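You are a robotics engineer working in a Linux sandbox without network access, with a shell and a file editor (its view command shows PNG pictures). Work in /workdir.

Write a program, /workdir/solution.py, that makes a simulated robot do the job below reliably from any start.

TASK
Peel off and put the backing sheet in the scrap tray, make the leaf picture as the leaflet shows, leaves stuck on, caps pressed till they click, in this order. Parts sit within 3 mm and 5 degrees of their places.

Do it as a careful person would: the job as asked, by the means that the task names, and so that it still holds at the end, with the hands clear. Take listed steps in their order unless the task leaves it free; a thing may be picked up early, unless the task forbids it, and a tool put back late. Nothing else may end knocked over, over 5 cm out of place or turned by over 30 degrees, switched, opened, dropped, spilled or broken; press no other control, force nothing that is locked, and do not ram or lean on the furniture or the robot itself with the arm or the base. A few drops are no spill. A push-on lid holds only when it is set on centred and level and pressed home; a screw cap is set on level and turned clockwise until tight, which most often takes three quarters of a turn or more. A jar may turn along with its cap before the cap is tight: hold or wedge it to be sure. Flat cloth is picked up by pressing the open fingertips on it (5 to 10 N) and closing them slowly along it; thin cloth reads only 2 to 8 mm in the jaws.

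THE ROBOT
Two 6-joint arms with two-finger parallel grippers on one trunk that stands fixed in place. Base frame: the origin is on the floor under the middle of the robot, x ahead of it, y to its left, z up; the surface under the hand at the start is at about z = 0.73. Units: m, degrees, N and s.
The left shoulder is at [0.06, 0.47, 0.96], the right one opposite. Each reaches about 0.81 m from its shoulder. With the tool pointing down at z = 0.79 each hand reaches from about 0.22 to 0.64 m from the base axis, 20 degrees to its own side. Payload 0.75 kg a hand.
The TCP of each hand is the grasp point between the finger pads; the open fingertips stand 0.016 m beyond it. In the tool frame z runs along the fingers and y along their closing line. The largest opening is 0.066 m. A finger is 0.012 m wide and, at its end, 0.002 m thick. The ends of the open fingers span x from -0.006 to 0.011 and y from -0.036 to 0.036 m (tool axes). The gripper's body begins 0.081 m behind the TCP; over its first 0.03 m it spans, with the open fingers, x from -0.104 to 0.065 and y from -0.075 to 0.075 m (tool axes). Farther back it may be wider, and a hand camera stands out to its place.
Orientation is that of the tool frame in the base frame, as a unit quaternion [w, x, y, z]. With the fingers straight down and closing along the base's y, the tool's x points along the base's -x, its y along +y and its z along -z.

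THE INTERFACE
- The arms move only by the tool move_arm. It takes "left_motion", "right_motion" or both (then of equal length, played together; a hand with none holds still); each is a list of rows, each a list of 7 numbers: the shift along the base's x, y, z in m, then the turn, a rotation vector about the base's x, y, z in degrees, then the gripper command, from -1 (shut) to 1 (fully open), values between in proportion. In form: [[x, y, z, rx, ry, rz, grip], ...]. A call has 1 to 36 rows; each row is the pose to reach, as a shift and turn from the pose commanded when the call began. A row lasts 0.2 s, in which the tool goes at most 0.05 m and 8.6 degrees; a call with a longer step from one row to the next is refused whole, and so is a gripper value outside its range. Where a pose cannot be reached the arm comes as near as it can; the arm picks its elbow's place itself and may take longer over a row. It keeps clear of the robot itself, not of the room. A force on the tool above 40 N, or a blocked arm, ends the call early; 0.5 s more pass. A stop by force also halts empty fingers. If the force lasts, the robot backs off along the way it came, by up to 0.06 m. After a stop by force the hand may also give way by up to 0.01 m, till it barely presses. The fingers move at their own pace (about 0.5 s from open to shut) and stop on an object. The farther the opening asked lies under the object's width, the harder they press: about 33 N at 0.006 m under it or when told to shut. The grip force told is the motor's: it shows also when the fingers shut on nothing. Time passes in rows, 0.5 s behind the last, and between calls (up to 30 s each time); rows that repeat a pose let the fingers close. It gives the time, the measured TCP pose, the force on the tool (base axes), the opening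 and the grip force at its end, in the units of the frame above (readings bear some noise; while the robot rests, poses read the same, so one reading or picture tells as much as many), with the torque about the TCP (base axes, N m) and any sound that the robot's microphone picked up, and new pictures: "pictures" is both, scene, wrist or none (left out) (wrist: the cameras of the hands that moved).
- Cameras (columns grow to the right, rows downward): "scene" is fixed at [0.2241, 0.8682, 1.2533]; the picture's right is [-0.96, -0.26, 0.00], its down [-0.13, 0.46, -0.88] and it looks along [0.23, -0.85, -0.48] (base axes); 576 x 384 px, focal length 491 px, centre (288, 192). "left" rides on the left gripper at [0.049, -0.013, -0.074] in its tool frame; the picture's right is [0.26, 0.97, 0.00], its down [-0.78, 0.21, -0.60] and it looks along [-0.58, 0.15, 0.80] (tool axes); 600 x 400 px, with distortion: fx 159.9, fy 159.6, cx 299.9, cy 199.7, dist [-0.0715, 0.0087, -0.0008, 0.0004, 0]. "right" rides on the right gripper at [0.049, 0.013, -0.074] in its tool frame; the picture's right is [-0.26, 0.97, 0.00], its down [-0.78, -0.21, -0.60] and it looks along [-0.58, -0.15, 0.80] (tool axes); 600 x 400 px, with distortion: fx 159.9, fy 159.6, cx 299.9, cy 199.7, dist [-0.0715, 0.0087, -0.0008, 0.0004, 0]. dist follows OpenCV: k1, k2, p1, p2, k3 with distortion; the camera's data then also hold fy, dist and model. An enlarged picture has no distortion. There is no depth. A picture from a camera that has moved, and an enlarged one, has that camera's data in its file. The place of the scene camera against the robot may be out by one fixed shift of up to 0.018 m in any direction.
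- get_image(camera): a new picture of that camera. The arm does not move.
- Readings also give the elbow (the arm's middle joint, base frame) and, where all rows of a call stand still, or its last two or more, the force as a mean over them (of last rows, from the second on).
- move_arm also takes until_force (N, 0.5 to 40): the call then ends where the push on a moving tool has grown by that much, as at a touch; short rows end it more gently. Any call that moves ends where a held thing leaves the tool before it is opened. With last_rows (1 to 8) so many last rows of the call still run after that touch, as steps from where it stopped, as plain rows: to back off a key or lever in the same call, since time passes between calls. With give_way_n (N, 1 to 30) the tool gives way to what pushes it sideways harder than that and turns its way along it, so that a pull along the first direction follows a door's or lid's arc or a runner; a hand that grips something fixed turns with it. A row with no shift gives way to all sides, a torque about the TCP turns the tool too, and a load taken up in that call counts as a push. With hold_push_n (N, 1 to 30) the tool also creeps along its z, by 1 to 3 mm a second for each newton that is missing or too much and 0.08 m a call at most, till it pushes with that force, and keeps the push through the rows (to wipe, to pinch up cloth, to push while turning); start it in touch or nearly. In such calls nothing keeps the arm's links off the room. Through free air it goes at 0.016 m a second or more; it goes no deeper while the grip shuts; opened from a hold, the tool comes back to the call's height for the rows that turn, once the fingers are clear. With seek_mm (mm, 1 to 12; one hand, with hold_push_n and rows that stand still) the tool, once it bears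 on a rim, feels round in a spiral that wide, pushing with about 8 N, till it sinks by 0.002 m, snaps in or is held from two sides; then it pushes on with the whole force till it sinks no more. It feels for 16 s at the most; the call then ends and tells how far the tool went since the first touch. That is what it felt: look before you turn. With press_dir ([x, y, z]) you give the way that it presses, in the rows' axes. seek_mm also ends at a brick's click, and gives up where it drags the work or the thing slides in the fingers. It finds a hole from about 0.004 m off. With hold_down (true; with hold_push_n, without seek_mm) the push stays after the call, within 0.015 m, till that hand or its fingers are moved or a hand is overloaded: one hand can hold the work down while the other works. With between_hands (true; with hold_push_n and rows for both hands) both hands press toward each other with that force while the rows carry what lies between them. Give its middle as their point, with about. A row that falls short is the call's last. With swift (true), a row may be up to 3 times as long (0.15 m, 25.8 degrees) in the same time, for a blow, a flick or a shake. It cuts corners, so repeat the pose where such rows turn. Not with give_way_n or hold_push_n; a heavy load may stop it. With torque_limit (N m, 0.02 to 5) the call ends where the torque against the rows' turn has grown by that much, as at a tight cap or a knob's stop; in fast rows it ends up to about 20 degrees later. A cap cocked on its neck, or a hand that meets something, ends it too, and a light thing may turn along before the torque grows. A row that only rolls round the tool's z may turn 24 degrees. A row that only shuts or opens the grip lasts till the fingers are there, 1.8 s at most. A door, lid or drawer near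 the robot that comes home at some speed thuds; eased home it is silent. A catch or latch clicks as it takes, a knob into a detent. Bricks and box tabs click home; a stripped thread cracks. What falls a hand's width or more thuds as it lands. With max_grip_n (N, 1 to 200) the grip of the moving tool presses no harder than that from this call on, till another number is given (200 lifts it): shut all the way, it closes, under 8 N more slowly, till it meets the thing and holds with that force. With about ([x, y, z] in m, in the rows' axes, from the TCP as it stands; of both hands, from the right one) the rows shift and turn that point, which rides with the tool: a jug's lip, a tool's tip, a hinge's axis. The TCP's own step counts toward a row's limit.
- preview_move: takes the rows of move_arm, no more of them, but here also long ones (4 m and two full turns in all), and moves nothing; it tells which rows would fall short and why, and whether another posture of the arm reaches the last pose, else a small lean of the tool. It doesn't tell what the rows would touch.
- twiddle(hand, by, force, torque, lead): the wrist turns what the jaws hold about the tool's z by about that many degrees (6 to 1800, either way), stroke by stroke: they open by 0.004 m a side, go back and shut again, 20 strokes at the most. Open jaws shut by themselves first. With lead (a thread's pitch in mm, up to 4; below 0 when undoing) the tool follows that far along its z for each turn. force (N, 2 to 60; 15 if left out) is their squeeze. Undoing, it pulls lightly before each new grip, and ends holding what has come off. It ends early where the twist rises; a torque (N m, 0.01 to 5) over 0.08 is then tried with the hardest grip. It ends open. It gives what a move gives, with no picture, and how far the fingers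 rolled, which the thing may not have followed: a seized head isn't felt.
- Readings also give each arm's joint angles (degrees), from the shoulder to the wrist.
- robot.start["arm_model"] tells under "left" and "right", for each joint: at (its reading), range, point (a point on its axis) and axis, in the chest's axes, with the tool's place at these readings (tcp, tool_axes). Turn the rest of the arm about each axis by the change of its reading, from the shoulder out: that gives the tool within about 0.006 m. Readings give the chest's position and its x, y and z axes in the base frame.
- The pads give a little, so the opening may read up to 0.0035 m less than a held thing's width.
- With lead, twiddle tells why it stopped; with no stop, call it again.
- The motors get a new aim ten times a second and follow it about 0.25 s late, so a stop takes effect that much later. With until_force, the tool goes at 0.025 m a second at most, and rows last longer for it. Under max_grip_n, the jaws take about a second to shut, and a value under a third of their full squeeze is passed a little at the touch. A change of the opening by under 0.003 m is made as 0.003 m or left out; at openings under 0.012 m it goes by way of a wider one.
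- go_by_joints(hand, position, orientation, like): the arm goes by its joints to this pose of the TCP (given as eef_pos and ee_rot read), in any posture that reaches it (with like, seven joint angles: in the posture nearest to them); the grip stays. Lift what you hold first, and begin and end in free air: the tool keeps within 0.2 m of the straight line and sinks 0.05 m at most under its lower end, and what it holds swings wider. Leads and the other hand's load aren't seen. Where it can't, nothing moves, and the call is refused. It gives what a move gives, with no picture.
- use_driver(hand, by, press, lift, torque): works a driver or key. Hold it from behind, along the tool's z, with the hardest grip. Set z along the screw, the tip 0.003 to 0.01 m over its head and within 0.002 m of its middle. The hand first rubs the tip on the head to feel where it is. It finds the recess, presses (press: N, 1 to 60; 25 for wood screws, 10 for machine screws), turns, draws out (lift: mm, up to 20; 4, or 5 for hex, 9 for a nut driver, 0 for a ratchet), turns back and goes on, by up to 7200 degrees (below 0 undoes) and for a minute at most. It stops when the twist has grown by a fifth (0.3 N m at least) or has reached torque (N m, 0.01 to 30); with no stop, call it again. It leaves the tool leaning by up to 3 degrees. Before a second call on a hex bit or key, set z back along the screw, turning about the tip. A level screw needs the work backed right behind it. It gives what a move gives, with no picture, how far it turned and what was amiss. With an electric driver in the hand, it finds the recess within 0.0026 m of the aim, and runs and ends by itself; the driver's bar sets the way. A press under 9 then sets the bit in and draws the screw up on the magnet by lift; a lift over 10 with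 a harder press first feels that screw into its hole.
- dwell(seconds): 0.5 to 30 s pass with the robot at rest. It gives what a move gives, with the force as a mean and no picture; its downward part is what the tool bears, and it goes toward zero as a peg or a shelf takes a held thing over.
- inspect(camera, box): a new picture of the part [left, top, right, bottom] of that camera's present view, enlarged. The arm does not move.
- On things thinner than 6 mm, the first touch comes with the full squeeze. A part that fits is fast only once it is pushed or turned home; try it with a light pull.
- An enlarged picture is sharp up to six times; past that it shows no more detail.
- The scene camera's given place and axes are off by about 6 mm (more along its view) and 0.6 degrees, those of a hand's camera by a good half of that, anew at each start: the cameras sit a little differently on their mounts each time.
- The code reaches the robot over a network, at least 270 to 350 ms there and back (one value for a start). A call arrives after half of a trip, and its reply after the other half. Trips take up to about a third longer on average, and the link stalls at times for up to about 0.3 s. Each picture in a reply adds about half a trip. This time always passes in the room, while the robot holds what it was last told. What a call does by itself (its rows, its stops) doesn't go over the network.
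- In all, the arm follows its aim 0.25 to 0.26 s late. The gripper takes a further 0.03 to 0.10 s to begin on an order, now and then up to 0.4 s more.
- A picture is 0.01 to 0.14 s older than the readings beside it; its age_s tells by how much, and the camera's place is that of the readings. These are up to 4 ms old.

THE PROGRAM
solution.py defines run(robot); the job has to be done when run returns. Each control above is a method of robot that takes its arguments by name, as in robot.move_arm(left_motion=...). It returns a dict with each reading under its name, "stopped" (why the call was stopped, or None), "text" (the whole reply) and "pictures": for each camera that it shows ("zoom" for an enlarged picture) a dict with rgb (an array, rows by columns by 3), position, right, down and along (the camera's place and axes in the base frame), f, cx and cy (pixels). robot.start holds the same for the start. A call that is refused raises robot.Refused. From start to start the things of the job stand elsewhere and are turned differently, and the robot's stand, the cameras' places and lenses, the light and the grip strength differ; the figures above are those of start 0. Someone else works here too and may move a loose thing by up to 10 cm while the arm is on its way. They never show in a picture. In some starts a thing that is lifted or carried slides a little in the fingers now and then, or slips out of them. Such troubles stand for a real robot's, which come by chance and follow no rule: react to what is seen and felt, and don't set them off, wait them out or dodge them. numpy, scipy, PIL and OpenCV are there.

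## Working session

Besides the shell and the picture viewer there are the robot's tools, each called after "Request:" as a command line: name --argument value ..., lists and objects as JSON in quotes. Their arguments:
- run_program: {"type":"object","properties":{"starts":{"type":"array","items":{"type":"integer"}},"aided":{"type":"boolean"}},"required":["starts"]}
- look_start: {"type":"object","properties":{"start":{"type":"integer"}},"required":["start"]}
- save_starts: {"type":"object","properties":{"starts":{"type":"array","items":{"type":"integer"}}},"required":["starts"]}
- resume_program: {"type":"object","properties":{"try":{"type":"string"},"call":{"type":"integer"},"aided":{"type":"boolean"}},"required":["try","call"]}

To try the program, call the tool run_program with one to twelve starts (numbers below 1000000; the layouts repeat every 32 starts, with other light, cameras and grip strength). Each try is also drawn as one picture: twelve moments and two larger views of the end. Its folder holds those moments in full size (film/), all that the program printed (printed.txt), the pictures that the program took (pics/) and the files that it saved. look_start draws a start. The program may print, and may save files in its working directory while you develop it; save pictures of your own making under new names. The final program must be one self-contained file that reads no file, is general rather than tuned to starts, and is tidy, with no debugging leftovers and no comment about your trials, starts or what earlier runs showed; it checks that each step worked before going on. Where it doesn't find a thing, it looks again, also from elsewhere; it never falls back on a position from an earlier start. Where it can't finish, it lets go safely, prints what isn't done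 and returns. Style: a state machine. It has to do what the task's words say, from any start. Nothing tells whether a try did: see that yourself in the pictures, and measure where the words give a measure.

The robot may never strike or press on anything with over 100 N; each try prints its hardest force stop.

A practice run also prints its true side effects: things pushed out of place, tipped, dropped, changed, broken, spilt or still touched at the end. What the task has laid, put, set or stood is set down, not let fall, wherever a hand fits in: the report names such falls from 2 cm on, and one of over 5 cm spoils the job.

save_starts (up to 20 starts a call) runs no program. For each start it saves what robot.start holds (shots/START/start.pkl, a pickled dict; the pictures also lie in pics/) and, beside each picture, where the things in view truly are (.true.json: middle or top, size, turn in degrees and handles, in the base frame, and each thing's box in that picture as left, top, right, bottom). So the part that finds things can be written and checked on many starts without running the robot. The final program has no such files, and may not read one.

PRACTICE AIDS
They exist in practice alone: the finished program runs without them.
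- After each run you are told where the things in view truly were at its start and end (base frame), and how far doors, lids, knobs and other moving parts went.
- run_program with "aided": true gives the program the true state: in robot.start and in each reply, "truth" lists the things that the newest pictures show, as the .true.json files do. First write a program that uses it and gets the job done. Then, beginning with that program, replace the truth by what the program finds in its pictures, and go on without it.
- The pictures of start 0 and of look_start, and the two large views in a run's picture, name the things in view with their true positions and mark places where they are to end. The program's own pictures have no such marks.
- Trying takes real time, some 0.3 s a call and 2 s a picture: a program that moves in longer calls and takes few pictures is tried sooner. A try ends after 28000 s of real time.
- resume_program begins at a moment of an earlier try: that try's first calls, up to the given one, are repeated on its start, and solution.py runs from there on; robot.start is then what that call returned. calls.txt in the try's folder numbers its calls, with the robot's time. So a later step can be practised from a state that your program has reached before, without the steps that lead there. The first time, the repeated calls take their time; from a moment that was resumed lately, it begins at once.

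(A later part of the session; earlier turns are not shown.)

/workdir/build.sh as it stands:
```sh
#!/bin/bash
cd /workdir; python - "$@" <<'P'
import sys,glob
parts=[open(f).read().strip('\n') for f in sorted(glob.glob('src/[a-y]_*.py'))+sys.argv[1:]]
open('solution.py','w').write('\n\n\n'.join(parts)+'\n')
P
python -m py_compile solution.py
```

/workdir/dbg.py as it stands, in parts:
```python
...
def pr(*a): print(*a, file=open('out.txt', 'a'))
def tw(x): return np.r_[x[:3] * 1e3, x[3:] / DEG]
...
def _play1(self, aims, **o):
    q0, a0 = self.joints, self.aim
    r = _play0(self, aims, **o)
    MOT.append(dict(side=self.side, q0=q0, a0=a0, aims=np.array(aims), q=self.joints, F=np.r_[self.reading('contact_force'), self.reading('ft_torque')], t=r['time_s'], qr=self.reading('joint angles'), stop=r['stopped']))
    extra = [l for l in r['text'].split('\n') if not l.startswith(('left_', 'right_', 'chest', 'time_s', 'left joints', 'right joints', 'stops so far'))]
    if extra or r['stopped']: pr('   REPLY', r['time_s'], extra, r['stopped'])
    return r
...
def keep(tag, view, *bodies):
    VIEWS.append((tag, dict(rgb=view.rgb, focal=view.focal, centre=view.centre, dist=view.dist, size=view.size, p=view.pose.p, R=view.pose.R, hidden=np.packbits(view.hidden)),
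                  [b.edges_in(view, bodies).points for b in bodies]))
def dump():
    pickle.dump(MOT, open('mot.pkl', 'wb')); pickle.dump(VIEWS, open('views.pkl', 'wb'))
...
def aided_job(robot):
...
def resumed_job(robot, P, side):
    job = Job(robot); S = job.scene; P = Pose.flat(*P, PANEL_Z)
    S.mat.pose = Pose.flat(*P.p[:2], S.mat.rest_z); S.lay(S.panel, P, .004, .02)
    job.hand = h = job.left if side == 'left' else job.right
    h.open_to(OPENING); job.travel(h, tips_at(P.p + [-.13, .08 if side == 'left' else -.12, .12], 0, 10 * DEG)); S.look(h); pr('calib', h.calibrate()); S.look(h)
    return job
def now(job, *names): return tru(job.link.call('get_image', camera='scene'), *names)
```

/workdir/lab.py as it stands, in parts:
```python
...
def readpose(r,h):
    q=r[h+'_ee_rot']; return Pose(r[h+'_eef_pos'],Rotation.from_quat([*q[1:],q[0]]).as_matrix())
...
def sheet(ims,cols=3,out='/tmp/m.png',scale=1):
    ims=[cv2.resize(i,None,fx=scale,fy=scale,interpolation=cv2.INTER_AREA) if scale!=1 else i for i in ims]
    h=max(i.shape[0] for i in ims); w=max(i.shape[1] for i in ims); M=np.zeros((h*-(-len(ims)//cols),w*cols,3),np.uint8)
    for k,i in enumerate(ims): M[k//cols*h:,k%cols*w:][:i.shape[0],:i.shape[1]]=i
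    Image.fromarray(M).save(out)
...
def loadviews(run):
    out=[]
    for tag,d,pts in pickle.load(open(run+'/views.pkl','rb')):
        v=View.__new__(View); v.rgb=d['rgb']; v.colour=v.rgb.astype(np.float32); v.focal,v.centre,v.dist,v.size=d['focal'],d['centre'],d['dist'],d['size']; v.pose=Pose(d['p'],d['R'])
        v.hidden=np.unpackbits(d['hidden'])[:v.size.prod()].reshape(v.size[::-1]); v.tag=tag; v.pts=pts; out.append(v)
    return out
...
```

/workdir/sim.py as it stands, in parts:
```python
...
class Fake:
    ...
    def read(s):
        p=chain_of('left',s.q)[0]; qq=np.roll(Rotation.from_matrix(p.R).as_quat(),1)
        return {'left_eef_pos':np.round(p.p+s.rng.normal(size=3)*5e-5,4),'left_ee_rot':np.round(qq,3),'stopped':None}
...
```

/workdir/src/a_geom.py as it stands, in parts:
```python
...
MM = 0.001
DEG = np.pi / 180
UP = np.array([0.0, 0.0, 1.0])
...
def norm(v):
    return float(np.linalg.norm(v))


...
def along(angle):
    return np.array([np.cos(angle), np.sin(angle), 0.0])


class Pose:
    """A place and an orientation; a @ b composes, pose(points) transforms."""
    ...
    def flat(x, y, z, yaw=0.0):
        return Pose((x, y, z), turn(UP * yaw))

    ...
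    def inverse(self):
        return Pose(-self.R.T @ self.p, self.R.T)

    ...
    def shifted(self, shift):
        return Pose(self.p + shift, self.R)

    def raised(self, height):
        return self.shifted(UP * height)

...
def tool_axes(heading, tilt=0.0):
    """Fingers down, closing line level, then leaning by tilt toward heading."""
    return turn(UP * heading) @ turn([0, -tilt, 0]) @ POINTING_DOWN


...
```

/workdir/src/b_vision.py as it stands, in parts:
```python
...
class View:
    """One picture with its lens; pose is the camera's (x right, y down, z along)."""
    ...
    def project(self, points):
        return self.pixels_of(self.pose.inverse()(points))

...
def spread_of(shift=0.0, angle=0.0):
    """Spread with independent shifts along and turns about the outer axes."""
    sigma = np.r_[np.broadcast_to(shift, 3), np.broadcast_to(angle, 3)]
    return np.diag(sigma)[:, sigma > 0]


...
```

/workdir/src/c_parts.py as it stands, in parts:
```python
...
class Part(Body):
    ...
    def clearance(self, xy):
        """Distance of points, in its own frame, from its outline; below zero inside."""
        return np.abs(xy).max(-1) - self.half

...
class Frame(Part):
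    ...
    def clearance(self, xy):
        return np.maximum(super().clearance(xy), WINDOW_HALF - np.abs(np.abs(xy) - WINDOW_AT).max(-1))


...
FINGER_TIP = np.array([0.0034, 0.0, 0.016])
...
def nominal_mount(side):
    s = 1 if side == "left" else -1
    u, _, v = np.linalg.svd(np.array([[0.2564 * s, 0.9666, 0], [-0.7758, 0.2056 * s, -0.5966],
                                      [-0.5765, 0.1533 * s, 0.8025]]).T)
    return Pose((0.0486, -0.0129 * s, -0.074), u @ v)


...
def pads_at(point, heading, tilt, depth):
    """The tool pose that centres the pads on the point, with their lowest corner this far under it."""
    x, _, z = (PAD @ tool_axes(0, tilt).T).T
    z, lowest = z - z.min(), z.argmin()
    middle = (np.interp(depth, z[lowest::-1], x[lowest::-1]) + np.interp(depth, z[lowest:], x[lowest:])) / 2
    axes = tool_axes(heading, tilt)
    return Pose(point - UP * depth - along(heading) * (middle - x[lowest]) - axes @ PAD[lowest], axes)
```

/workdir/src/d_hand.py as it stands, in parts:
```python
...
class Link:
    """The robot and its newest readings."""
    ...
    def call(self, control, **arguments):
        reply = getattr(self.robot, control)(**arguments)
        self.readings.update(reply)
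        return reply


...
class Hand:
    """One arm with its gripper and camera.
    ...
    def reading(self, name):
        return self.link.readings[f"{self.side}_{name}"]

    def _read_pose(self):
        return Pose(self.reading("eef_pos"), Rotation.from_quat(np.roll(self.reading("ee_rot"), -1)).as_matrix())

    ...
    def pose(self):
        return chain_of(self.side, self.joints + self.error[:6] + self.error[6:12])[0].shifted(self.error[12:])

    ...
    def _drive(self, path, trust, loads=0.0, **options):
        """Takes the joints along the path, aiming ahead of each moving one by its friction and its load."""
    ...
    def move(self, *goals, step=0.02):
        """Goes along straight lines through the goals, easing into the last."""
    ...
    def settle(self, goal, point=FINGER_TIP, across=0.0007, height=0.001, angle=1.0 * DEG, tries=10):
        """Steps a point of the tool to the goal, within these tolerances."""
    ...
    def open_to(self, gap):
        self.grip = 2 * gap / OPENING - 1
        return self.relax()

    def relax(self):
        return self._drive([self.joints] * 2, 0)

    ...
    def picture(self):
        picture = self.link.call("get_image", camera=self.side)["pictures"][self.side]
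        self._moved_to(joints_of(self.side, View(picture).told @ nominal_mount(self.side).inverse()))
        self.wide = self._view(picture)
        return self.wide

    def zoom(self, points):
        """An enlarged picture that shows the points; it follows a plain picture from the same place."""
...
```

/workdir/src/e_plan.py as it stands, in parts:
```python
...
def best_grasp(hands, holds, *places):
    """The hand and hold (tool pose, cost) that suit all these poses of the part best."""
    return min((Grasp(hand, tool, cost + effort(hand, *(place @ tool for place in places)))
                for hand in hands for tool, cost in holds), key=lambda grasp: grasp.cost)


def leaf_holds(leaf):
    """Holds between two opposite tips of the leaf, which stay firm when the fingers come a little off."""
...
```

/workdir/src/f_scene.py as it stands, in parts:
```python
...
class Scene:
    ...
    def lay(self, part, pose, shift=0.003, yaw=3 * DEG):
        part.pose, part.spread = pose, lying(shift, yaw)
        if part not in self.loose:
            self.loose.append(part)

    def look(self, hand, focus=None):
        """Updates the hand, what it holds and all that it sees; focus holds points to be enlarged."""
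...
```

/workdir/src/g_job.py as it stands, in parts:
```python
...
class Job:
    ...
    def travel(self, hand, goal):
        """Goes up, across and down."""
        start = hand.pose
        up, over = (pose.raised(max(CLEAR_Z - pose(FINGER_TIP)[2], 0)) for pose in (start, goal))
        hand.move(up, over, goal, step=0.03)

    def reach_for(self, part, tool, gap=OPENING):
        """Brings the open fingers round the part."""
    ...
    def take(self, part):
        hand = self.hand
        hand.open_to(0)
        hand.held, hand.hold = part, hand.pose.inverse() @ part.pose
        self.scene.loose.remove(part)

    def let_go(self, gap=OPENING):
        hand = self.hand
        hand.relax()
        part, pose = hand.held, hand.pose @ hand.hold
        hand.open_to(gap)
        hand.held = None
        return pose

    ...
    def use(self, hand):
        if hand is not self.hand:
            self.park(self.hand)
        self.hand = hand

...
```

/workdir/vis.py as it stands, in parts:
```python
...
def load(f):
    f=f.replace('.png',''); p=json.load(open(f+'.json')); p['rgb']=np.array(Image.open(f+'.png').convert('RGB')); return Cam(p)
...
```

```bash
cd /workdir; ls runs/004_start0/pics runs/005_start1/pics | head -40; ls pics | head; cat > exp.py <<'E'
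def run(robot):
    link = Link(robot); L, R = Hand(link, 'left'), Hand(link, 'right')
    R.move(Pose((0.28, -.45, 0.98), tool_axes(0)), step=.04)
    L.move(Pose((0.5, .08, 0.95), tool_axes(-15 * DEG, 50 * DEG)), step=.04)
    v = L.picture(); keep('w', v)
    for dy in (.09, -.09):
        for dz, dx in ((.05, .03), (-.05, -.03)):
            c = np.array([.759 + dx, -.03 + dy, .863 + dz]); keep('z', L.zoom(c + np.array([[.03, .08, .05], [-.03, -.08, -.05]])))
    dump()
E
./build.sh dbg.py exp.py
```

```text
runs/004_start0/pics:
000_left.json
000_left.png
000_right.json
000_right.png
000_scene.json
000_scene.png
001_zoom.json
001_zoom.png
002_zoom.json
002_zoom.png
003_zoom.json
003_zoom.png
004_zoom.json
004_zoom.png
005_zoom.json
005_zoom.png
006_zoom.json
006_zoom.png
007_zoom.json
007_zoom.png
008_left.json
008_left.png
008_right.json
008_right.png
008_scene.json
008_scene.png

runs/005_start1/pics:
000_left.json
000_left.png
000_right.json
000_right.png
000_scene.json
000_scene.png
002_left.json
002_left.png
003_left.json
003_left.png
005_zoom.json
```

Request:
run_program --starts '[1]' --aided true

```text
start 1: the program ran to its end; ended at 9 s after 7 calls; force stops 0; side effects: none; picture: runs/023_start1/film.png
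truly, at the start (base frame, m): backing sheet middle [0.51, 0.022, 0.761], turned -90.0 degrees; scrap tray top [0.51, -0.223, 0.743], turned -90.0 degrees; inked leaf middle [0.34, 0.067, 0.75], turned -102.0 degrees; inked leaf middle [0.34, 0.157, 0.75], turned -75.0 degrees; inked leaf middle [0.34, -0.113, 0.75], turned -82.0 degrees; inked leaf middle [0.34, -0.023, 0.75], turned -110.0 degrees; window frame middle [0.51, 0.272, 0.743], turned -88.0 degrees; corner cap middle [0.296, 0.395, 0.736], turned 39.0 degrees; corner cap middle [0.282, 0.346, 0.745], turned 40.0 degrees; corner cap middle [0.282, -0.037, 0.745], turned -29.0 degrees; corner cap middle [0.386, -0.296, 0.745], turned 148.0 degrees; picture work board middle [0.45, 0.022, 0.738], turned -90.0 degrees; foil panel middle [0.51, 0.022, 0.751], turned -90.0 degrees; scrap tray middle [0.51, -0.223, 0.749], turned -90.0 degrees
truly, at the end (base frame, m): backing sheet middle [0.51, 0.022, 0.761], turned -90.0 degrees; scrap tray top [0.51, -0.223, 0.743], turned -90.0 degrees; inked leaf middle [0.34, 0.067, 0.75], turned -102.0 degrees; inked leaf middle [0.34, 0.157, 0.75], turned -75.0 degrees; inked leaf middle [0.34, -0.113, 0.75], turned -82.0 degrees; inked leaf middle [0.34, -0.023, 0.75], turned -110.0 degrees; window frame middle [0.51, 0.272, 0.743], turned -88.0 degrees; corner cap middle [0.296, 0.395, 0.736], turned 39.0 degrees; corner cap middle [0.282, 0.346, 0.745], turned 40.0 degrees; corner cap middle [0.282, -0.037, 0.745], turned -29.0 degrees; corner cap middle [0.386, -0.296, 0.745], turned 148.0 degrees; foil panel middle [0.51, 0.022, 0.751], turned -90.0 degrees; picture work board middle [0.45, 0.022, 0.738], turned -90.0 degrees; leaf picture leaflet middle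 [0.759, -0.03, 0.863], turned -96.0 degrees; scrap tray middle [0.51, -0.223, 0.749], turned -90.0 degrees
```

```bash
cd /workdir; python - <<'E'
from lab import *
V=loadviews(sorted(glob.glob('runs/*'))[-1])
sheet([np.ascontiguousarray(V[i].rgb[::-1,::-1]) for i in (1,3,0,2,4)],3)
E
```

```text
(no output)
```

View /tmp/m.png

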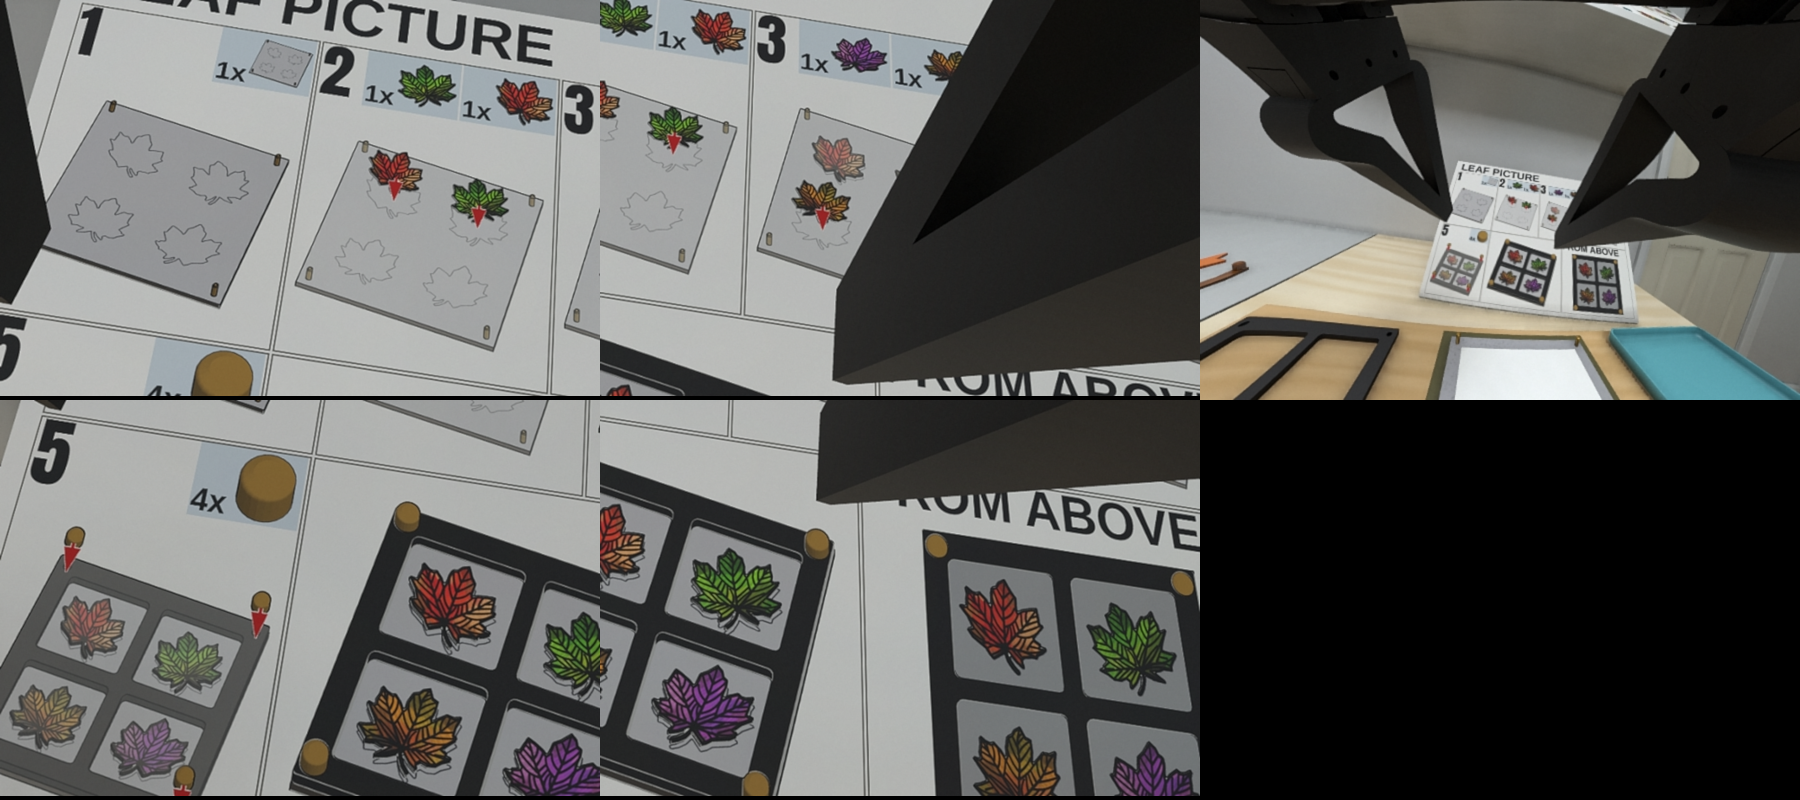

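```bash
cd /workdir; cat > exp.py <<'E'
def run(robot):
    try:
        job = resumed_job(robot, (.51, .022), 'left'); S = job.scene; h = job.hand
        h.open_to(0)
        def at(near): return min(now(job, 'inked'), key=lambda t: norm(np.subtract(t[1][:2], near)))
        def state(near): return at(near)[1:], now(job, 'foil')[0][1:]
        def shove(leaf, near, d):
            t = at(near); pose = Pose.flat(*t[1][:2], .752, (t[2] + 90) * DEG); head = -45 * DEG; u = along(d * DEG)
            r = next(r for r in np.arange(.04, 0, -.0005) if leaf.clearance(pose.inverse()(pose.p - u * r + np.outer([-.004, 0, .004], along(head)))[:, :2]).min() < .003)
            g = pads_at(pose.p - u * (r + .002) - UP * .0015, head, 24 * DEG, .002)
            job.travel(h, g.raised(.015)); S.look(h); h.move(g.raised(.003)); h.settle(g, across=.0015); pr('before', state(near))
            for s in (4, 6, 8, 10):
                h.move(g.shifted(u * s * MM), step=.002); pr(s, tw(h.pose - g), state(near))
            h.move(g, g.raised(.02))
        def press(near, F):
            t = at(near); g = pads_at(np.r_[t[1][:2], .752], -45 * DEG, 24 * DEG, 0)
            job.travel(h, g.raised(.004)); h.settle(g.raised(.002), across=.0015); h.press(g.raised(-.001), FINGER_TIP, F); pr('press', h.reading('contact_force'))
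            job.link.call('dwell', seconds=2); h.relax(); h.move(g.raised(.02))
        shove(S.leaves[0], (.55, .06), 45)
        shove(S.leaves[2], (.46, .04), -135)
        press((.46, .035), 18)
        shove(S.leaves[2], (.46, .035), -135)
    finally: dump()
E
./build.sh dbg.py exp.py
```

```text
(no output)
```

Request:
resume_program --try "021_start1" --call 130 --aided true

```text
start 1: the program ran to its end; ended at 288 s after 81 calls; force stops 0; side effects: none; picture: runs/024_start1/film.png
truly, at the start (base frame, m): backing sheet middle [0.51, 0.022, 0.761], turned -90.0 degrees; scrap tray top [0.51, -0.223, 0.743], turned -90.0 degrees; inked leaf middle [0.34, 0.067, 0.75], turned -102.0 degrees; inked leaf middle [0.34, 0.157, 0.75], turned -75.0 degrees; inked leaf middle [0.34, -0.113, 0.75], turned -82.0 degrees; inked leaf middle [0.34, -0.023, 0.75], turned -110.0 degrees; window frame middle [0.51, 0.272, 0.743], turned -88.0 degrees; corner cap middle [0.296, 0.395, 0.736], turned 39.0 degrees; corner cap middle [0.282, 0.346, 0.745], turned 40.0 degrees; corner cap middle [0.282, -0.037, 0.745], turned -29.0 degrees; corner cap middle [0.386, -0.296, 0.745], turned 148.0 degrees; picture work board middle [0.45, 0.022, 0.738], turned -90.0 degrees; foil panel middle [0.51, 0.022, 0.751], turned -90.0 degrees; scrap tray middle [0.51, -0.223, 0.749], turned -90.0 degrees
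truly, at the end (base frame, m): backing sheet middle [0.511, -0.225, 0.758], turned -90.0 degrees; scrap tray top [0.51, -0.223, 0.743], turned -90.0 degrees; inked leaf middle [0.552, 0.065, 0.749], turned -59.0 degrees; inked leaf middle [0.457, 0.033, 0.749], turned -16.0 degrees; inked leaf middle [0.34, -0.023, 0.75], turned -110.0 degrees; window frame middle [0.51, 0.272, 0.743], turned -88.0 degrees; corner cap middle [0.296, 0.395, 0.736], turned 39.0 degrees; corner cap middle [0.282, 0.346, 0.745], turned 40.0 degrees; corner cap middle [0.282, -0.037, 0.745], turned -29.0 degrees; corner cap middle [0.386, -0.296, 0.745], turned 148.0 degrees; picture work board middle [0.45, 0.022, 0.738], turned -90.0 degrees; foil panel middle [0.507, 0.018, 0.751], turned -90.0 degrees; scrap tray middle [0.51, -0.223, 0.749], turned -90.0 degrees; leaf picture leaflet middle [0.759, -0.03, 0.863], turned -96.0 degrees
```

```bash
cd /workdir; cat $(ls -d runs/* | tail -1)/out.txt | grep -v ' look ' | sed 's/inked l/L/g' | cut -c1-330
```

```text
calib True
before (([0.548, 0.062, 0.749], -65.0, 0), ([0.508, 0.02, 0.751], -90.0, 0))
4 [ 2.21  1.21  0.64 -0.21 -0.06 -0.18] (([0.548, 0.062, 0.749], -65.0, 0), ([0.508, 0.02, 0.751], -90.0, 0))
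6 [ 4.3   3.53 -0.17 -0.02  0.01  0.21] (([0.549, 0.063, 0.749], -63.0, 0), ([0.508, 0.02, 0.751], -90.0, 0))
8 [ 4.77  5.79  0.57  0.19  0.43 -0.01] (([0.551, 0.064, 0.749], -62.0, 0), ([0.508, 0.02, 0.751], -90.0, 0))
10 [ 7.54  7.05  0.31 -0.08 -0.22  0.12] (([0.552, 0.066, 0.749], -60.0, 0), ([0.508, 0.02, 0.751], -90.0, 0))
before (([0.46, 0.039, 0.749], -6.0, 0), ([0.508, 0.02, 0.751], -90.0, 0))
4 [-0.37 -2.41  2.06 -0.34 -0.16  0.14] (([0.46, 0.039, 0.749], -6.0, 0), ([0.508, 0.02, 0.751], -90.0, 0))
6 [-5.11 -5.21 -1.05  0.05 -0.07 -0.13] (([0.458, 0.036, 0.749], -11.0, 0), ([0.508, 0.02, 0.751], -90.0, 0))
8 [-6.23 -4.63 -1.42  0.26  0.23  0.  ] (([0.458, 0.036, 0.749], -11.0, 0), ([0.508, 0.02, 0.751], -90.0, 0))
10 [-6.96 -8.    0.14 -0.22 -0.09 -0.06] (([0.457, 0.034, 0.749], -17.0, 0), ([0.508, 0.02, 0.751], -90.0, 0))
press [-3.9, 5.0, 23.8]
before (([0.457, 0.034, 0.749], -17.0, 0), ([0.508, 0.019, 0.751], -90.0, 0))
4 [-1.08 -0.93 -0.44 -0.01  0.06  0.2 ] (([0.457, 0.034, 0.749], -17.0, 0), ([0.508, 0.019, 0.751], -90.0, 0))
6 [-1.94 -2.35  0.53  0.23 -0.13  0.64] (([0.457, 0.034, 0.749], -17.0, 0), ([0.508, 0.019, 0.751], -90.0, 0))
8 [-2.21 -3.4   1.04 -0.46 -0.27  0.03] (([0.457, 0.034, 0.749], -17.0, 0), ([0.508, 0.019, 0.751], -90.0, 0))
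10 [-3.74 -3.81  0.97 -0.08  0.09  0.07] (([0.457, 0.033, 0.749], -17.0, 0), ([0.507, 0.018, 0.751], -90.0, 0))
```

```bash
cd /workdir; python - <<'E'
s=open('exp.py').read()
a=s.index("        shove(S.leaves[0]")
s=s[:a]+'''        press((.55, .06), 7, 0); shove(S.leaves[0], (.55, .06), 45)
        press((.46, .04), 18, 3); shove(S.leaves[2], (.46, .04), -135)
        leaf = S.leaves[2]; t = at((.46, .035)); S.lay(leaf, Pose.flat(*t[1][:2], .752, (t[2] + 90) * DEG))
        g = best_grasp([h], leaf_holds(leaf), leaf.pose); job.reach_for(leaf, g.tool); job.take(leaf); p0 = h.pose
        pr('gap', h.gap, state((.46, .035)))
        for z in (2, 4, 7, 11, 16):
            h.move(p0.raised(z * MM)); pr(z, tw(h.pose - p0), h.reading('contact_force'), h.gap, state((.46, .035)))
        h.move(p0.raised(.001)); job.let_go(); h.move(p0.raised(.03))
    finally: dump()
'''
s=s.replace("def press(near, F):","def press(near, F, T):").replace("job.link.call('dwell', seconds=2); h.relax()","T and job.link.call('dwell', seconds=T); h.relax()").replace("(4, 6, 8, 10)","(6, 10, 14, 18)")
open('exp.py','w').write(s)
E
./build.sh dbg.py exp.py
```

```text
(no output)
```

Request:
resume_program --try "021_start1" --call 130 --aided true

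```text
start 1: the program ran to its end; ended at 321 s after 105 calls; force stops 0; side effects: none; picture: runs/025_start1/film.png
truly, at the start (base frame, m): backing sheet middle [0.51, 0.022, 0.761], turned -90.0 degrees; scrap tray top [0.51, -0.223, 0.743], turned -90.0 degrees; inked leaf middle [0.34, 0.067, 0.75], turned -102.0 degrees; inked leaf middle [0.34, 0.157, 0.75], turned -75.0 degrees; inked leaf middle [0.34, -0.113, 0.75], turned -82.0 degrees; inked leaf middle [0.34, -0.023, 0.75], turned -110.0 degrees; window frame middle [0.51, 0.272, 0.743], turned -88.0 degrees; corner cap middle [0.296, 0.395, 0.736], turned 39.0 degrees; corner cap middle [0.282, 0.346, 0.745], turned 40.0 degrees; corner cap middle [0.282, -0.037, 0.745], turned -29.0 degrees; corner cap middle [0.386, -0.296, 0.745], turned 148.0 degrees; picture work board middle [0.45, 0.022, 0.738], turned -90.0 degrees; foil panel middle [0.51, 0.022, 0.751], turned -90.0 degrees; scrap tray middle [0.51, -0.223, 0.749], turned -90.0 degrees
truly, at the end (base frame, m): backing sheet middle [0.511, -0.225, 0.758], turned -90.0 degrees; scrap tray top [0.51, -0.223, 0.743], turned -90.0 degrees; inked leaf middle [0.547, 0.062, 0.749], turned -62.0 degrees; inked leaf middle [0.552, -0.021, 0.749], turned -113.0 degrees; inked leaf middle [0.46, 0.034, 0.749], turned -4.0 degrees; inked leaf middle [0.34, -0.023, 0.75], turned -110.0 degrees; window frame middle [0.51, 0.272, 0.743], turned -88.0 degrees; corner cap middle [0.296, 0.395, 0.736], turned 39.0 degrees; corner cap middle [0.282, 0.346, 0.745], turned 40.0 degrees; corner cap middle [0.282, -0.037, 0.745], turned -29.0 degrees; corner cap middle [0.386, -0.296, 0.745], turned 148.0 degrees; picture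 work board middle [0.45, 0.022, 0.738], turned -90.0 degrees; foil panel middle [0.508, 0.018, 0.751], turned -88.0 degrees; scrap tray middle [0.51, -0.223, 0.749], turned -90.0 degrees; leaf picture leaflet middle [0.759, -0.03, 0.863], turned -96.0 degrees
```

```bash
cd /workdir; cat $(ls -d runs/* | tail -1)/out.txt | grep -v ' look ' | sed 's/inked l/L/g' | cut -c1-330
```

```text
calib True
press [-10.5, 8.3, 12.8]
before (([0.548, 0.062, 0.749], -65.0, 0), ([0.508, 0.02, 0.751], -90.0, 0))
6 [ 3.22  2.62  0.7  -0.12 -0.22 -0.17] (([0.548, 0.062, 0.749], -65.0, 0), ([0.508, 0.02, 0.751], -90.0, 0))
10 [ 3.91  4.51 -0.76 -0.04  0.22 -0.36] (([0.549, 0.063, 0.749], -65.0, 0), ([0.509, 0.021, 0.751], -90.0, 0))
14 [ 9.71 10.25  0.12  0.28 -0.    0.09] (([0.555, 0.069, 0.749], -64.0, 0), ([0.515, 0.026, 0.751], -90.0, 0))
18 [12.71 12.44 -0.28  0.16  0.03  0.05] (([0.558, 0.071, 0.749], -64.0, 0), ([0.518, 0.029, 0.751], -90.0, 0))
press [-5.1, 7.4, 22.8]
before (([0.47, 0.047, 0.749], -6.0, 0), ([0.518, 0.029, 0.751], -90.0, 0))
6 [ 0.22 -0.05  0.66 -0.01  0.    0.37] (([0.47, 0.047, 0.749], -6.0, 0), ([0.518, 0.029, 0.751], -90.0, 0))
10 [ 0.39 -0.74  0.61  0.16 -0.42  0.7 ] (([0.47, 0.046, 0.749], -6.0, 0), ([0.518, 0.028, 0.751], -90.0, 0))
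14 [-10.74  -9.76   1.07   0.05   0.14   0.65] (([0.462, 0.038, 0.749], -4.0, 0), ([0.51, 0.021, 0.751], -88.0, 0))
18 [-13.53 -13.19   0.67  -0.13   0.28  -0.04] (([0.459, 0.035, 0.749], -4.0, 0), ([0.508, 0.019, 0.751], -88.0, 0))
gap 0.0502 (([0.46, 0.034, 0.75], -4.0, 0), ([0.508, 0.018, 0.751], -88.0, 0))
2 [-0.73  0.8   0.12  0.17  0.31  0.07] [3.4, -2.3, -4.4] 0.0502 (([0.459, 0.035, 0.75], -4.0, 0), ([0.508, 0.018, 0.751], -88.0, 0))
4 [ 0.68  0.4   5.62  0.04 -0.15  0.01] [12.2, -12.8, -5.5] 0.0502 (([0.461, 0.035, 0.755], -4.0, 1), ([0.508, 0.018, 0.751], -88.0, 0))
7 [ 0.59 -0.11  6.83 -0.13 -0.18  0.1 ] [5.0, -5.1, -5.2] 0.0502 (([0.461, 0.034, 0.756], -4.0, 1), ([0.508, 0.018, 0.751], -88.0, 0))
11 [ 0.77 -0.52 10.96 -0.13 -0.18  0.09] [3.3, -4.2, -7.1] 0.0502 (([0.461, 0.034, 0.761], -4.0, 1), ([0.508, 0.018, 0.751], -88.0, 0))
16 [-1.39  0.06 15.32  0.08  0.36 -0.22] [9.6, -9.9, -5.9] 0.0502 (([0.458, 0.035, 0.765], -4.0, 0), ([0.508, 0.018, 0.751], -88.0, 0))
```

```bash
cd /workdir; cat > exp.py <<'E'
def run(robot):
    try:
        job = aided_job(robot); S = job.scene; job.use(job.left); h = job.hand; f = S.frame
        for head, tilt, d in ((0, 0, .017), (-90, 33, .017), (0, 33, .017), (-90, 33, .035), (-90, 20, .06)):
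            tool = pads_at(-along(head * DEG) * d - UP * .003, head * DEG, tilt * DEG, .004)
            job.reach_for(f, tool, .026); job.take(f); f.slack = spread_of(.002, 2 * DEG); p0 = h.pose; f0 = f.pose
            def rep(tag): S.look(h); pr(head, tilt, d, tag, round(job.link.readings['time_s']), h.gap, tw(h.hold.inverse() - tool), round(f.match, 2))
            rep('held'); h.move(p0.raised(.02)); rep('up')
            job.link.call('dwell', seconds=15); rep('wait')
            for k in range(6): h.move(p0.raised(.02 + .002 * (k % 2)))
            rep('jiggle')
            h.move(p0.raised(.001)); job.let_go(.026); h.move(p0.raised(.03)); S.lay(f, f0)
    finally: dump()
E
./build.sh dbg.py exp.py
```

```text
(no output)
```

Request:
run_program --starts '[5]' --aided true

```text
start 5: the program ran to its end; ended at 331 s after 202 calls; force stops 0; side effects: none; picture: runs/026_start5/film.png
truly, at the start (base frame, m): backing sheet middle [0.51, 0.022, 0.761], turned -90.0 degrees; scrap tray top [0.51, -0.223, 0.743], turned -90.0 degrees; inked leaf middle [0.34, 0.067, 0.75], turned -102.0 degrees; inked leaf middle [0.34, 0.157, 0.75], turned -75.0 degrees; inked leaf middle [0.34, -0.113, 0.75], turned -82.0 degrees; inked leaf middle [0.34, -0.023, 0.75], turned -110.0 degrees; window frame middle [0.51, 0.272, 0.743], turned -88.0 degrees; corner cap middle [0.315, 0.363, 0.745], turned -166.0 degrees; corner cap middle [0.279, 0.134, 0.745], turned 58.0 degrees; corner cap middle [0.289, -0.213, 0.745], turned 159.0 degrees; corner cap middle [0.286, -0.334, 0.745], turned 2.0 degrees; picture work board middle [0.45, 0.022, 0.738], turned -90.0 degrees; foil panel middle [0.51, 0.022, 0.751], turned -90.0 degrees; leaf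 pane middle [0.446, 0.508, 0.739], turned 0.0 degrees; scrap tray middle [0.51, -0.223, 0.749], turned -90.0 degrees; leaf pane middle [0.552, 0.496, 0.739], turned 144.0 degrees
truly, at the end (base frame, m): backing sheet middle [0.51, 0.022, 0.761], turned -90.0 degrees; inked leaf middle [0.34, 0.067, 0.75], turned -102.0 degrees; inked leaf middle [0.34, 0.157, 0.75], turned -75.0 degrees; inked leaf middle [0.34, -0.113, 0.75], turned -82.0 degrees; inked leaf middle [0.34, -0.023, 0.75], turned -110.0 degrees; window frame middle [0.518, 0.279, 0.743], turned -89.0 degrees; corner cap middle [0.316, 0.363, 0.745], turned -167.0 degrees; corner cap middle [0.279, 0.134, 0.745], turned 58.0 degrees; corner cap middle [0.289, -0.213, 0.745], turned 159.0 degrees; corner cap middle [0.286, -0.334, 0.745], turned 2.0 degrees; leaf pane middle [0.552, 0.496, 0.739], turned 144.0 degrees; leaf pane middle [0.446, 0.508, 0.739], turned 0.0 degrees; leaf pane middle [0.671, 0.512, 0.74], turned 86.0 degrees; leaf pane middle [0.444, 0.592, 0.739], turned -94.0 degrees; leaf pane middle [0.68, 0.586, 0.739], turned -93.0 degrees; foil panel middle [0.51, 0.022, 0.751], turned -90.0 degrees
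```

```bash
cd /workdir; cat $(ls -d runs/* | tail -1)/out.txt | grep -v ' look ' | cut -c1-330
```

```text
calib True
calib True
0 0 0.017 held 51 0.0109 [ 2.12 -0.02 -0.74 -0.04 -0.48  0.13] 0.8
0 0 0.017 up 53 0.0109 [ 2.05 -0.15 -0.7  -0.02 -0.5   0.07] 0.65
0 0 0.017 wait 70 0.0109 [ 1.3  -0.45 -1.05 -0.08 -0.24 -0.46] 0.5
0 0 0.017 jiggle 79 0.0109 [ 1.15 -0.52 -1.2  -0.02 -0.28 -0.58] 0.46
-90 33 0.017 held 112 0.0109 [-0.16 -2.75 -0.56  0.61  0.02  0.37] 0.71
-90 33 0.017 up 114 0.0109 [-0.08 -2.81 -0.64  0.97  0.27  0.41] 0.57
-90 33 0.017 wait 131 0.0109 [-0.06 -2.8  -0.61  0.9   0.32  0.48] 0.6
-90 33 0.017 jiggle 140 0.0109 [-0.19 -2.79 -0.6   0.93  0.36  0.49] 0.61
0 33 0.017 held 181 0.0109 [ 2.91 -0.12 -0.52 -0.07  1.11  0.09] 0.68
0 33 0.017 up 183 0.0109 [ 2.97 -0.06 -0.48  0.1   1.44  0.15] 0.62
0 33 0.017 wait 200 0.0109 [ 2.96 -0.08 -0.48  0.06  1.46  0.14] 0.63
0 33 0.017 jiggle 209 0.0109 [ 2.97 -0.06 -0.5   0.05  1.48  0.15] 0.61
-90 33 0.035 held 239 0.0109 [-0.14 -2.55 -0.21  1.05 -0.03 -0.05] 0.68
-90 33 0.035 up 241 0.0109 [ 0.06 -2.58 -0.14  1.33  0.33  0.04] 0.62
-90 33 0.035 wait 258 0.0109 [ 0.09 -2.51 -0.09  1.2   0.43  0.28] 0.64
-90 33 0.035 jiggle 267 0.0109 [ 0.07 -2.48 -0.    0.95  0.44  0.36] 0.64
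-90 20 0.06 held 297 0.0109 [ 1.42 -1.82  0.78  0.85  0.1  -0.2 ] 0.83
-90 20 0.06 up 299 0.0109 [ 2.   -1.86  0.92  1.2   0.62 -0.24] 0.72
-90 20 0.06 wait 315 0.0109 [ 2.21 -1.97  0.67  1.42  0.84 -0.2 ] 0.74
-90 20 0.06 jiggle 324 0.0109 [ 2.05 -2.34 -0.14  1.01  1.24 -0.26] 0.77
```

```bash
cd /workdir; grep -n -A14 "0 0 0.017 jiggle" runs/026_start5/out.txt | cut -c1-200; python - <<'E'
from lab import *
V=loadviews('runs/026_start5')
def big(v,k=2):
    im=cv2.resize((255*(v.rgb/255.)**.6).astype(np.uint8),None,fx=k,fy=k,interpolation=cv2.INTER_CUBIC)
    for p,col in zip(v.pts,[(255,0,255),(0,255,0),(255,255,0),(0,255,255),(255,0,0)]*5):
        for u in (v.project(p)+.5)*k-.5: cv2.circle(im,(int(u[0]*8+.5),int(u[1]*8+.5)),7,col,-1,cv2.LINE_AA,3)
    return im[:540]
sheet([big(V[i]) for i in (10,22,25)],1)
E
```

```text
16:0 0 0.017 jiggle 79 0.0109 [ 1.15 -0.52 -1.2  -0.02 -0.28 -0.58] 0.46
17-      look 13 l [ 6.55 -0.47 -2.65 -0.23 -0.14  1.64] mat 0.26/94 panel 0.75/201 scrap 0.51/160 green 0.07/39 frame 0.67/544
18-      look 15 l [ 2.34 -2.46 -1.4   0.02  0.11  0.04] mat 0.30/99 panel 0.79/211 scrap 0.67/162 green 0.24/40 frame 0.61/443
19-      look 16 l [ 1.58 -2.48 -1.35  0.05  0.01  0.27] panel 0.97/28 green 0.33/69 frame 0.71/165
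20--90 33 0.017 held 112 0.0109 [-0.16 -2.75 -0.56  0.61  0.02  0.37] 0.71
21-      look 17 l [ 0.9  -2.36 -1.54  0.04 -0.01  0.12] panel 0.96/25 green 0.20/66 frame 0.57/165
22--90 33 0.017 up 114 0.0109 [-0.08 -2.81 -0.64  0.97  0.27  0.41] 0.57
23-      look 18 l [-1.07 -0.03  2.32  0.02 -0.02 -0.11] panel 0.95/21 green 0.17/66 frame 0.60/165
24--90 33 0.017 wait 131 0.0109 [-0.06 -2.8  -0.61  0.9   0.32  0.48] 0.6
25-      look 19 l [ 1.18 -2.81 -1.06  0.02 -0.03  0.09] panel 0.98/23 green 0.18/71 frame 0.61/164
26--90 33 0.017 jiggle 140 0.0109 [-0.19 -2.79 -0.6   0.93  0.36  0.49] 0.61
27-      look 21 l [ 2.48  2.85 -2.91  1.15  0.57 -0.62] mat 0.93/53 panel 0.80/172 frame 0.67/558
28-      look 23 l [ 2.76  0.66 -0.63  0.24  0.08 -0.34] mat 0.96/47 panel 0.78/151 frame 0.62/462
29-      look 24 l [ 2.71  0.12 -1.77 -0.04  0.16 -0.41] mat 0.80/38 panel 0.78/79 frame 0.68/167
30-0 33 0.017 held 181 0.0109 [ 2.91 -0.12 -0.52 -0.07  1.11  0.09] 0.68
```

View /tmp/m.png

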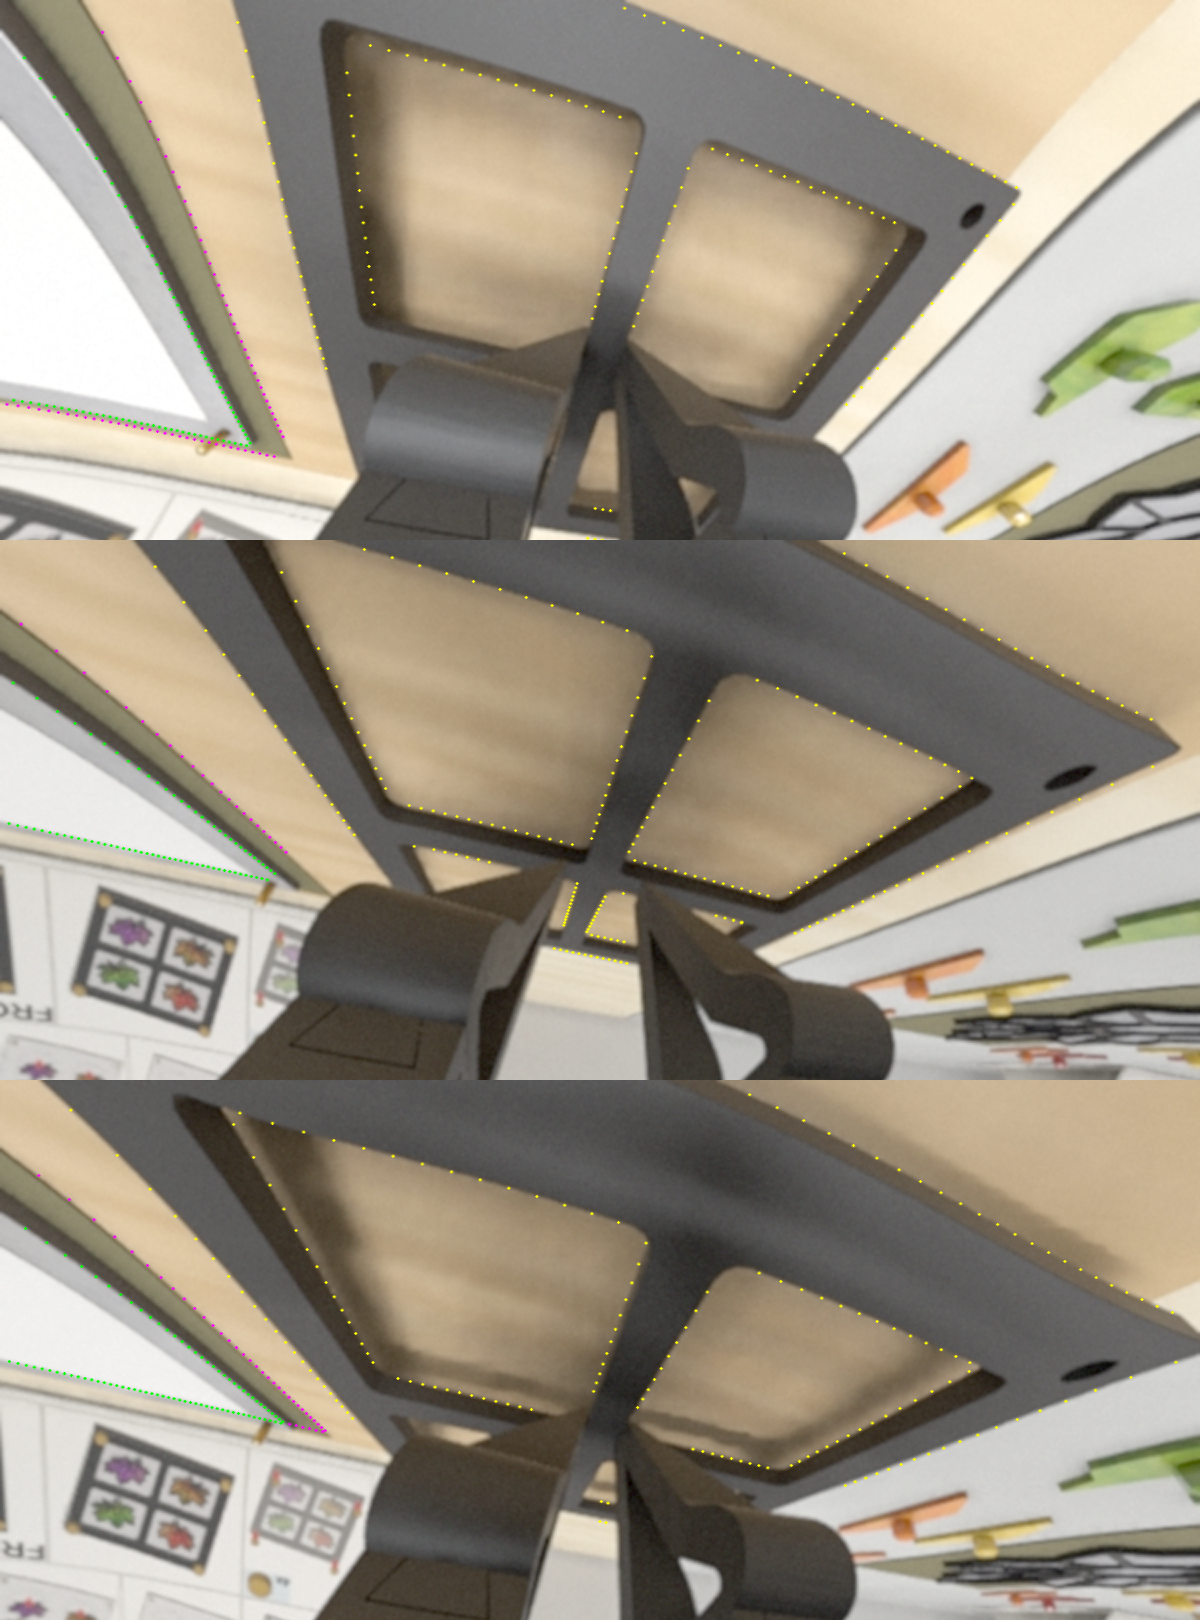

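```bash
cd /workdir; python - <<'E'
from lab import *
for s in range(0,14):
    d=pickle.load(open(f'shots/{s}/start.pkl','rb')); o=[]
    for h in ('left','right'):
        p=d['pictures'][h]; o.append(tw(readpose(d,h).inverse()@View(p).told-nominal_mount(h))); o.append(round(p['f'],1))
    print(s,*o)
print({k:v for k,v in p.items() if k!='rgb'})
E
```

```text
0 [-0.23  0.25 -0.39 -0.09 -0.04  0.08] 159.9 [-0.49  0.1  -0.08  0.03 -0.08  0.1 ] 159.9
1 [ 0.36 -0.06  0.15 -0.09  0.03  0.09] 159.9 [ 0.36  0.05 -0.1  -0.03  0.1   0.01] 159.9
2 [ 0.19  0.35  0.06 -0.06  0.04  0.04] 159.9 [ 0.11  0.5  -0.08 -0.03  0.06  0.02] 159.9
3 [ 0.87 -0.1  -0.42 -0.04  0.04 -0.02] 159.9 [ 0.79 -0.04  0.2   0.06  0.06 -0.07] 159.9
4 [-0.33 -0.7  -0.18 -0.11  0.09  0.01] 159.9 [-0.01 -0.7   0.04 -0.05  0.11  0.01] 159.9
5 [-1.93  0.89  2.27 -0.05  0.11  0.05] 159.9 [-0.46  0.26  0.19  0.03 -0.03  0.01] 159.9
6 [ 0.59  0.69 -0.11  0.01  0.04 -0.01] 159.9 [ 0.11  0.65 -0.11 -0.1  -0.05  0.03] 159.9
7 [-0.31  0.5  -0.07 -0.03  0.02  0.04] 159.9 [-0.29  0.3   0.02 -0.09  0.01  0.08] 159.9
8 [-0.43  0.44  0.16  0.02  0.06  0.15] 159.9 [-0.76  0.1  -0.18  0.04  0.12  0.04] 159.9
9 [0.74 0.48 0.29 0.05 0.01 0.03] 159.9 [ 0.09  0.5  -0.02  0.06  0.1  -0.02] 159.9
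10 [-0.07 -0.9   0.01 -0.03 -0.06 -0.13] 159.9 [ 0.14 -0.6  -0.16  0.01  0.01 -0.14] 159.9
11 [ 0.06 -0.55  0.1  -0.05 -0.01 -0.04] 159.9 [ 0.42 -0.65 -0.09  0.07 -0.04  0.05] 159.9
12 [ 0.01 -0.46 -0.01 -0.01  0.01  0.03] 159.9 [ 0.27 -0.8   0.04 -0.08  0.02  0.01] 159.9
13 [-0.04 -0.71 -0.03  0.15  0.08 -0.09] 159.9 [ 0.34 -0.49  0.04  0.09  0.07 -0.06] 159.9
{'position': array([ 0.28, -0.12,  1.11]), 'right': array([ 0.25,  0.97, -0.02]), 'down': array([ 0.78, -0.19,  0.59]), 'along': array([ 0.57, -0.16, -0.81]), 'f': 159.9, 'cx': 299.9, 'cy': 199.7, 'fy': 159.6, 'dist': array([-0.07,  0.01, -0.  ,  0.  ,  0.  ]), 'model': 'radial', 'age_s': 0.096}
```

```bash
cd /workdir; cat > exp.py <<'E'
def run(robot):
    link = Link(robot); L, R = Hand(link, 'left'), Hand(link, 'right')
    for h in (L, R):
        s = 1 if h is L else -1
        pr(h.side, tw(h._read_pose().inverse() @ View(robot.start['pictures'][h.side]).told - nominal_mount(h.side)))
        for p, hd, t in (((.3, .4, .95), 0, 0), ((.45, .2, .85), -60, 30), ((.3, .3, .85), 50, 0), ((.3, .45, .95), 0, 0)):
            h.move(Pose(np.multiply(p, [1, s, 1]), tool_axes(s * hd * DEG, t * DEG)), step=.04)
            for k in range(2):
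                r = h._drive([h.joints], 0, pictures='wrist'); m = h._read_pose().inverse() @ View(r['pictures'][h.side]).told
                pr(tw(m - nominal_mount(h.side)), 'base', tw(View(r['pictures'][h.side]).told - h._read_pose() @ nominal_mount(h.side)))
            pr('  get', tw(View(link.call('get_image', camera=h.side)['pictures'][h.side]).told - h._read_pose() @ nominal_mount(h.side)))
E
./build.sh dbg.py exp.py
```

```text
(no output)
```

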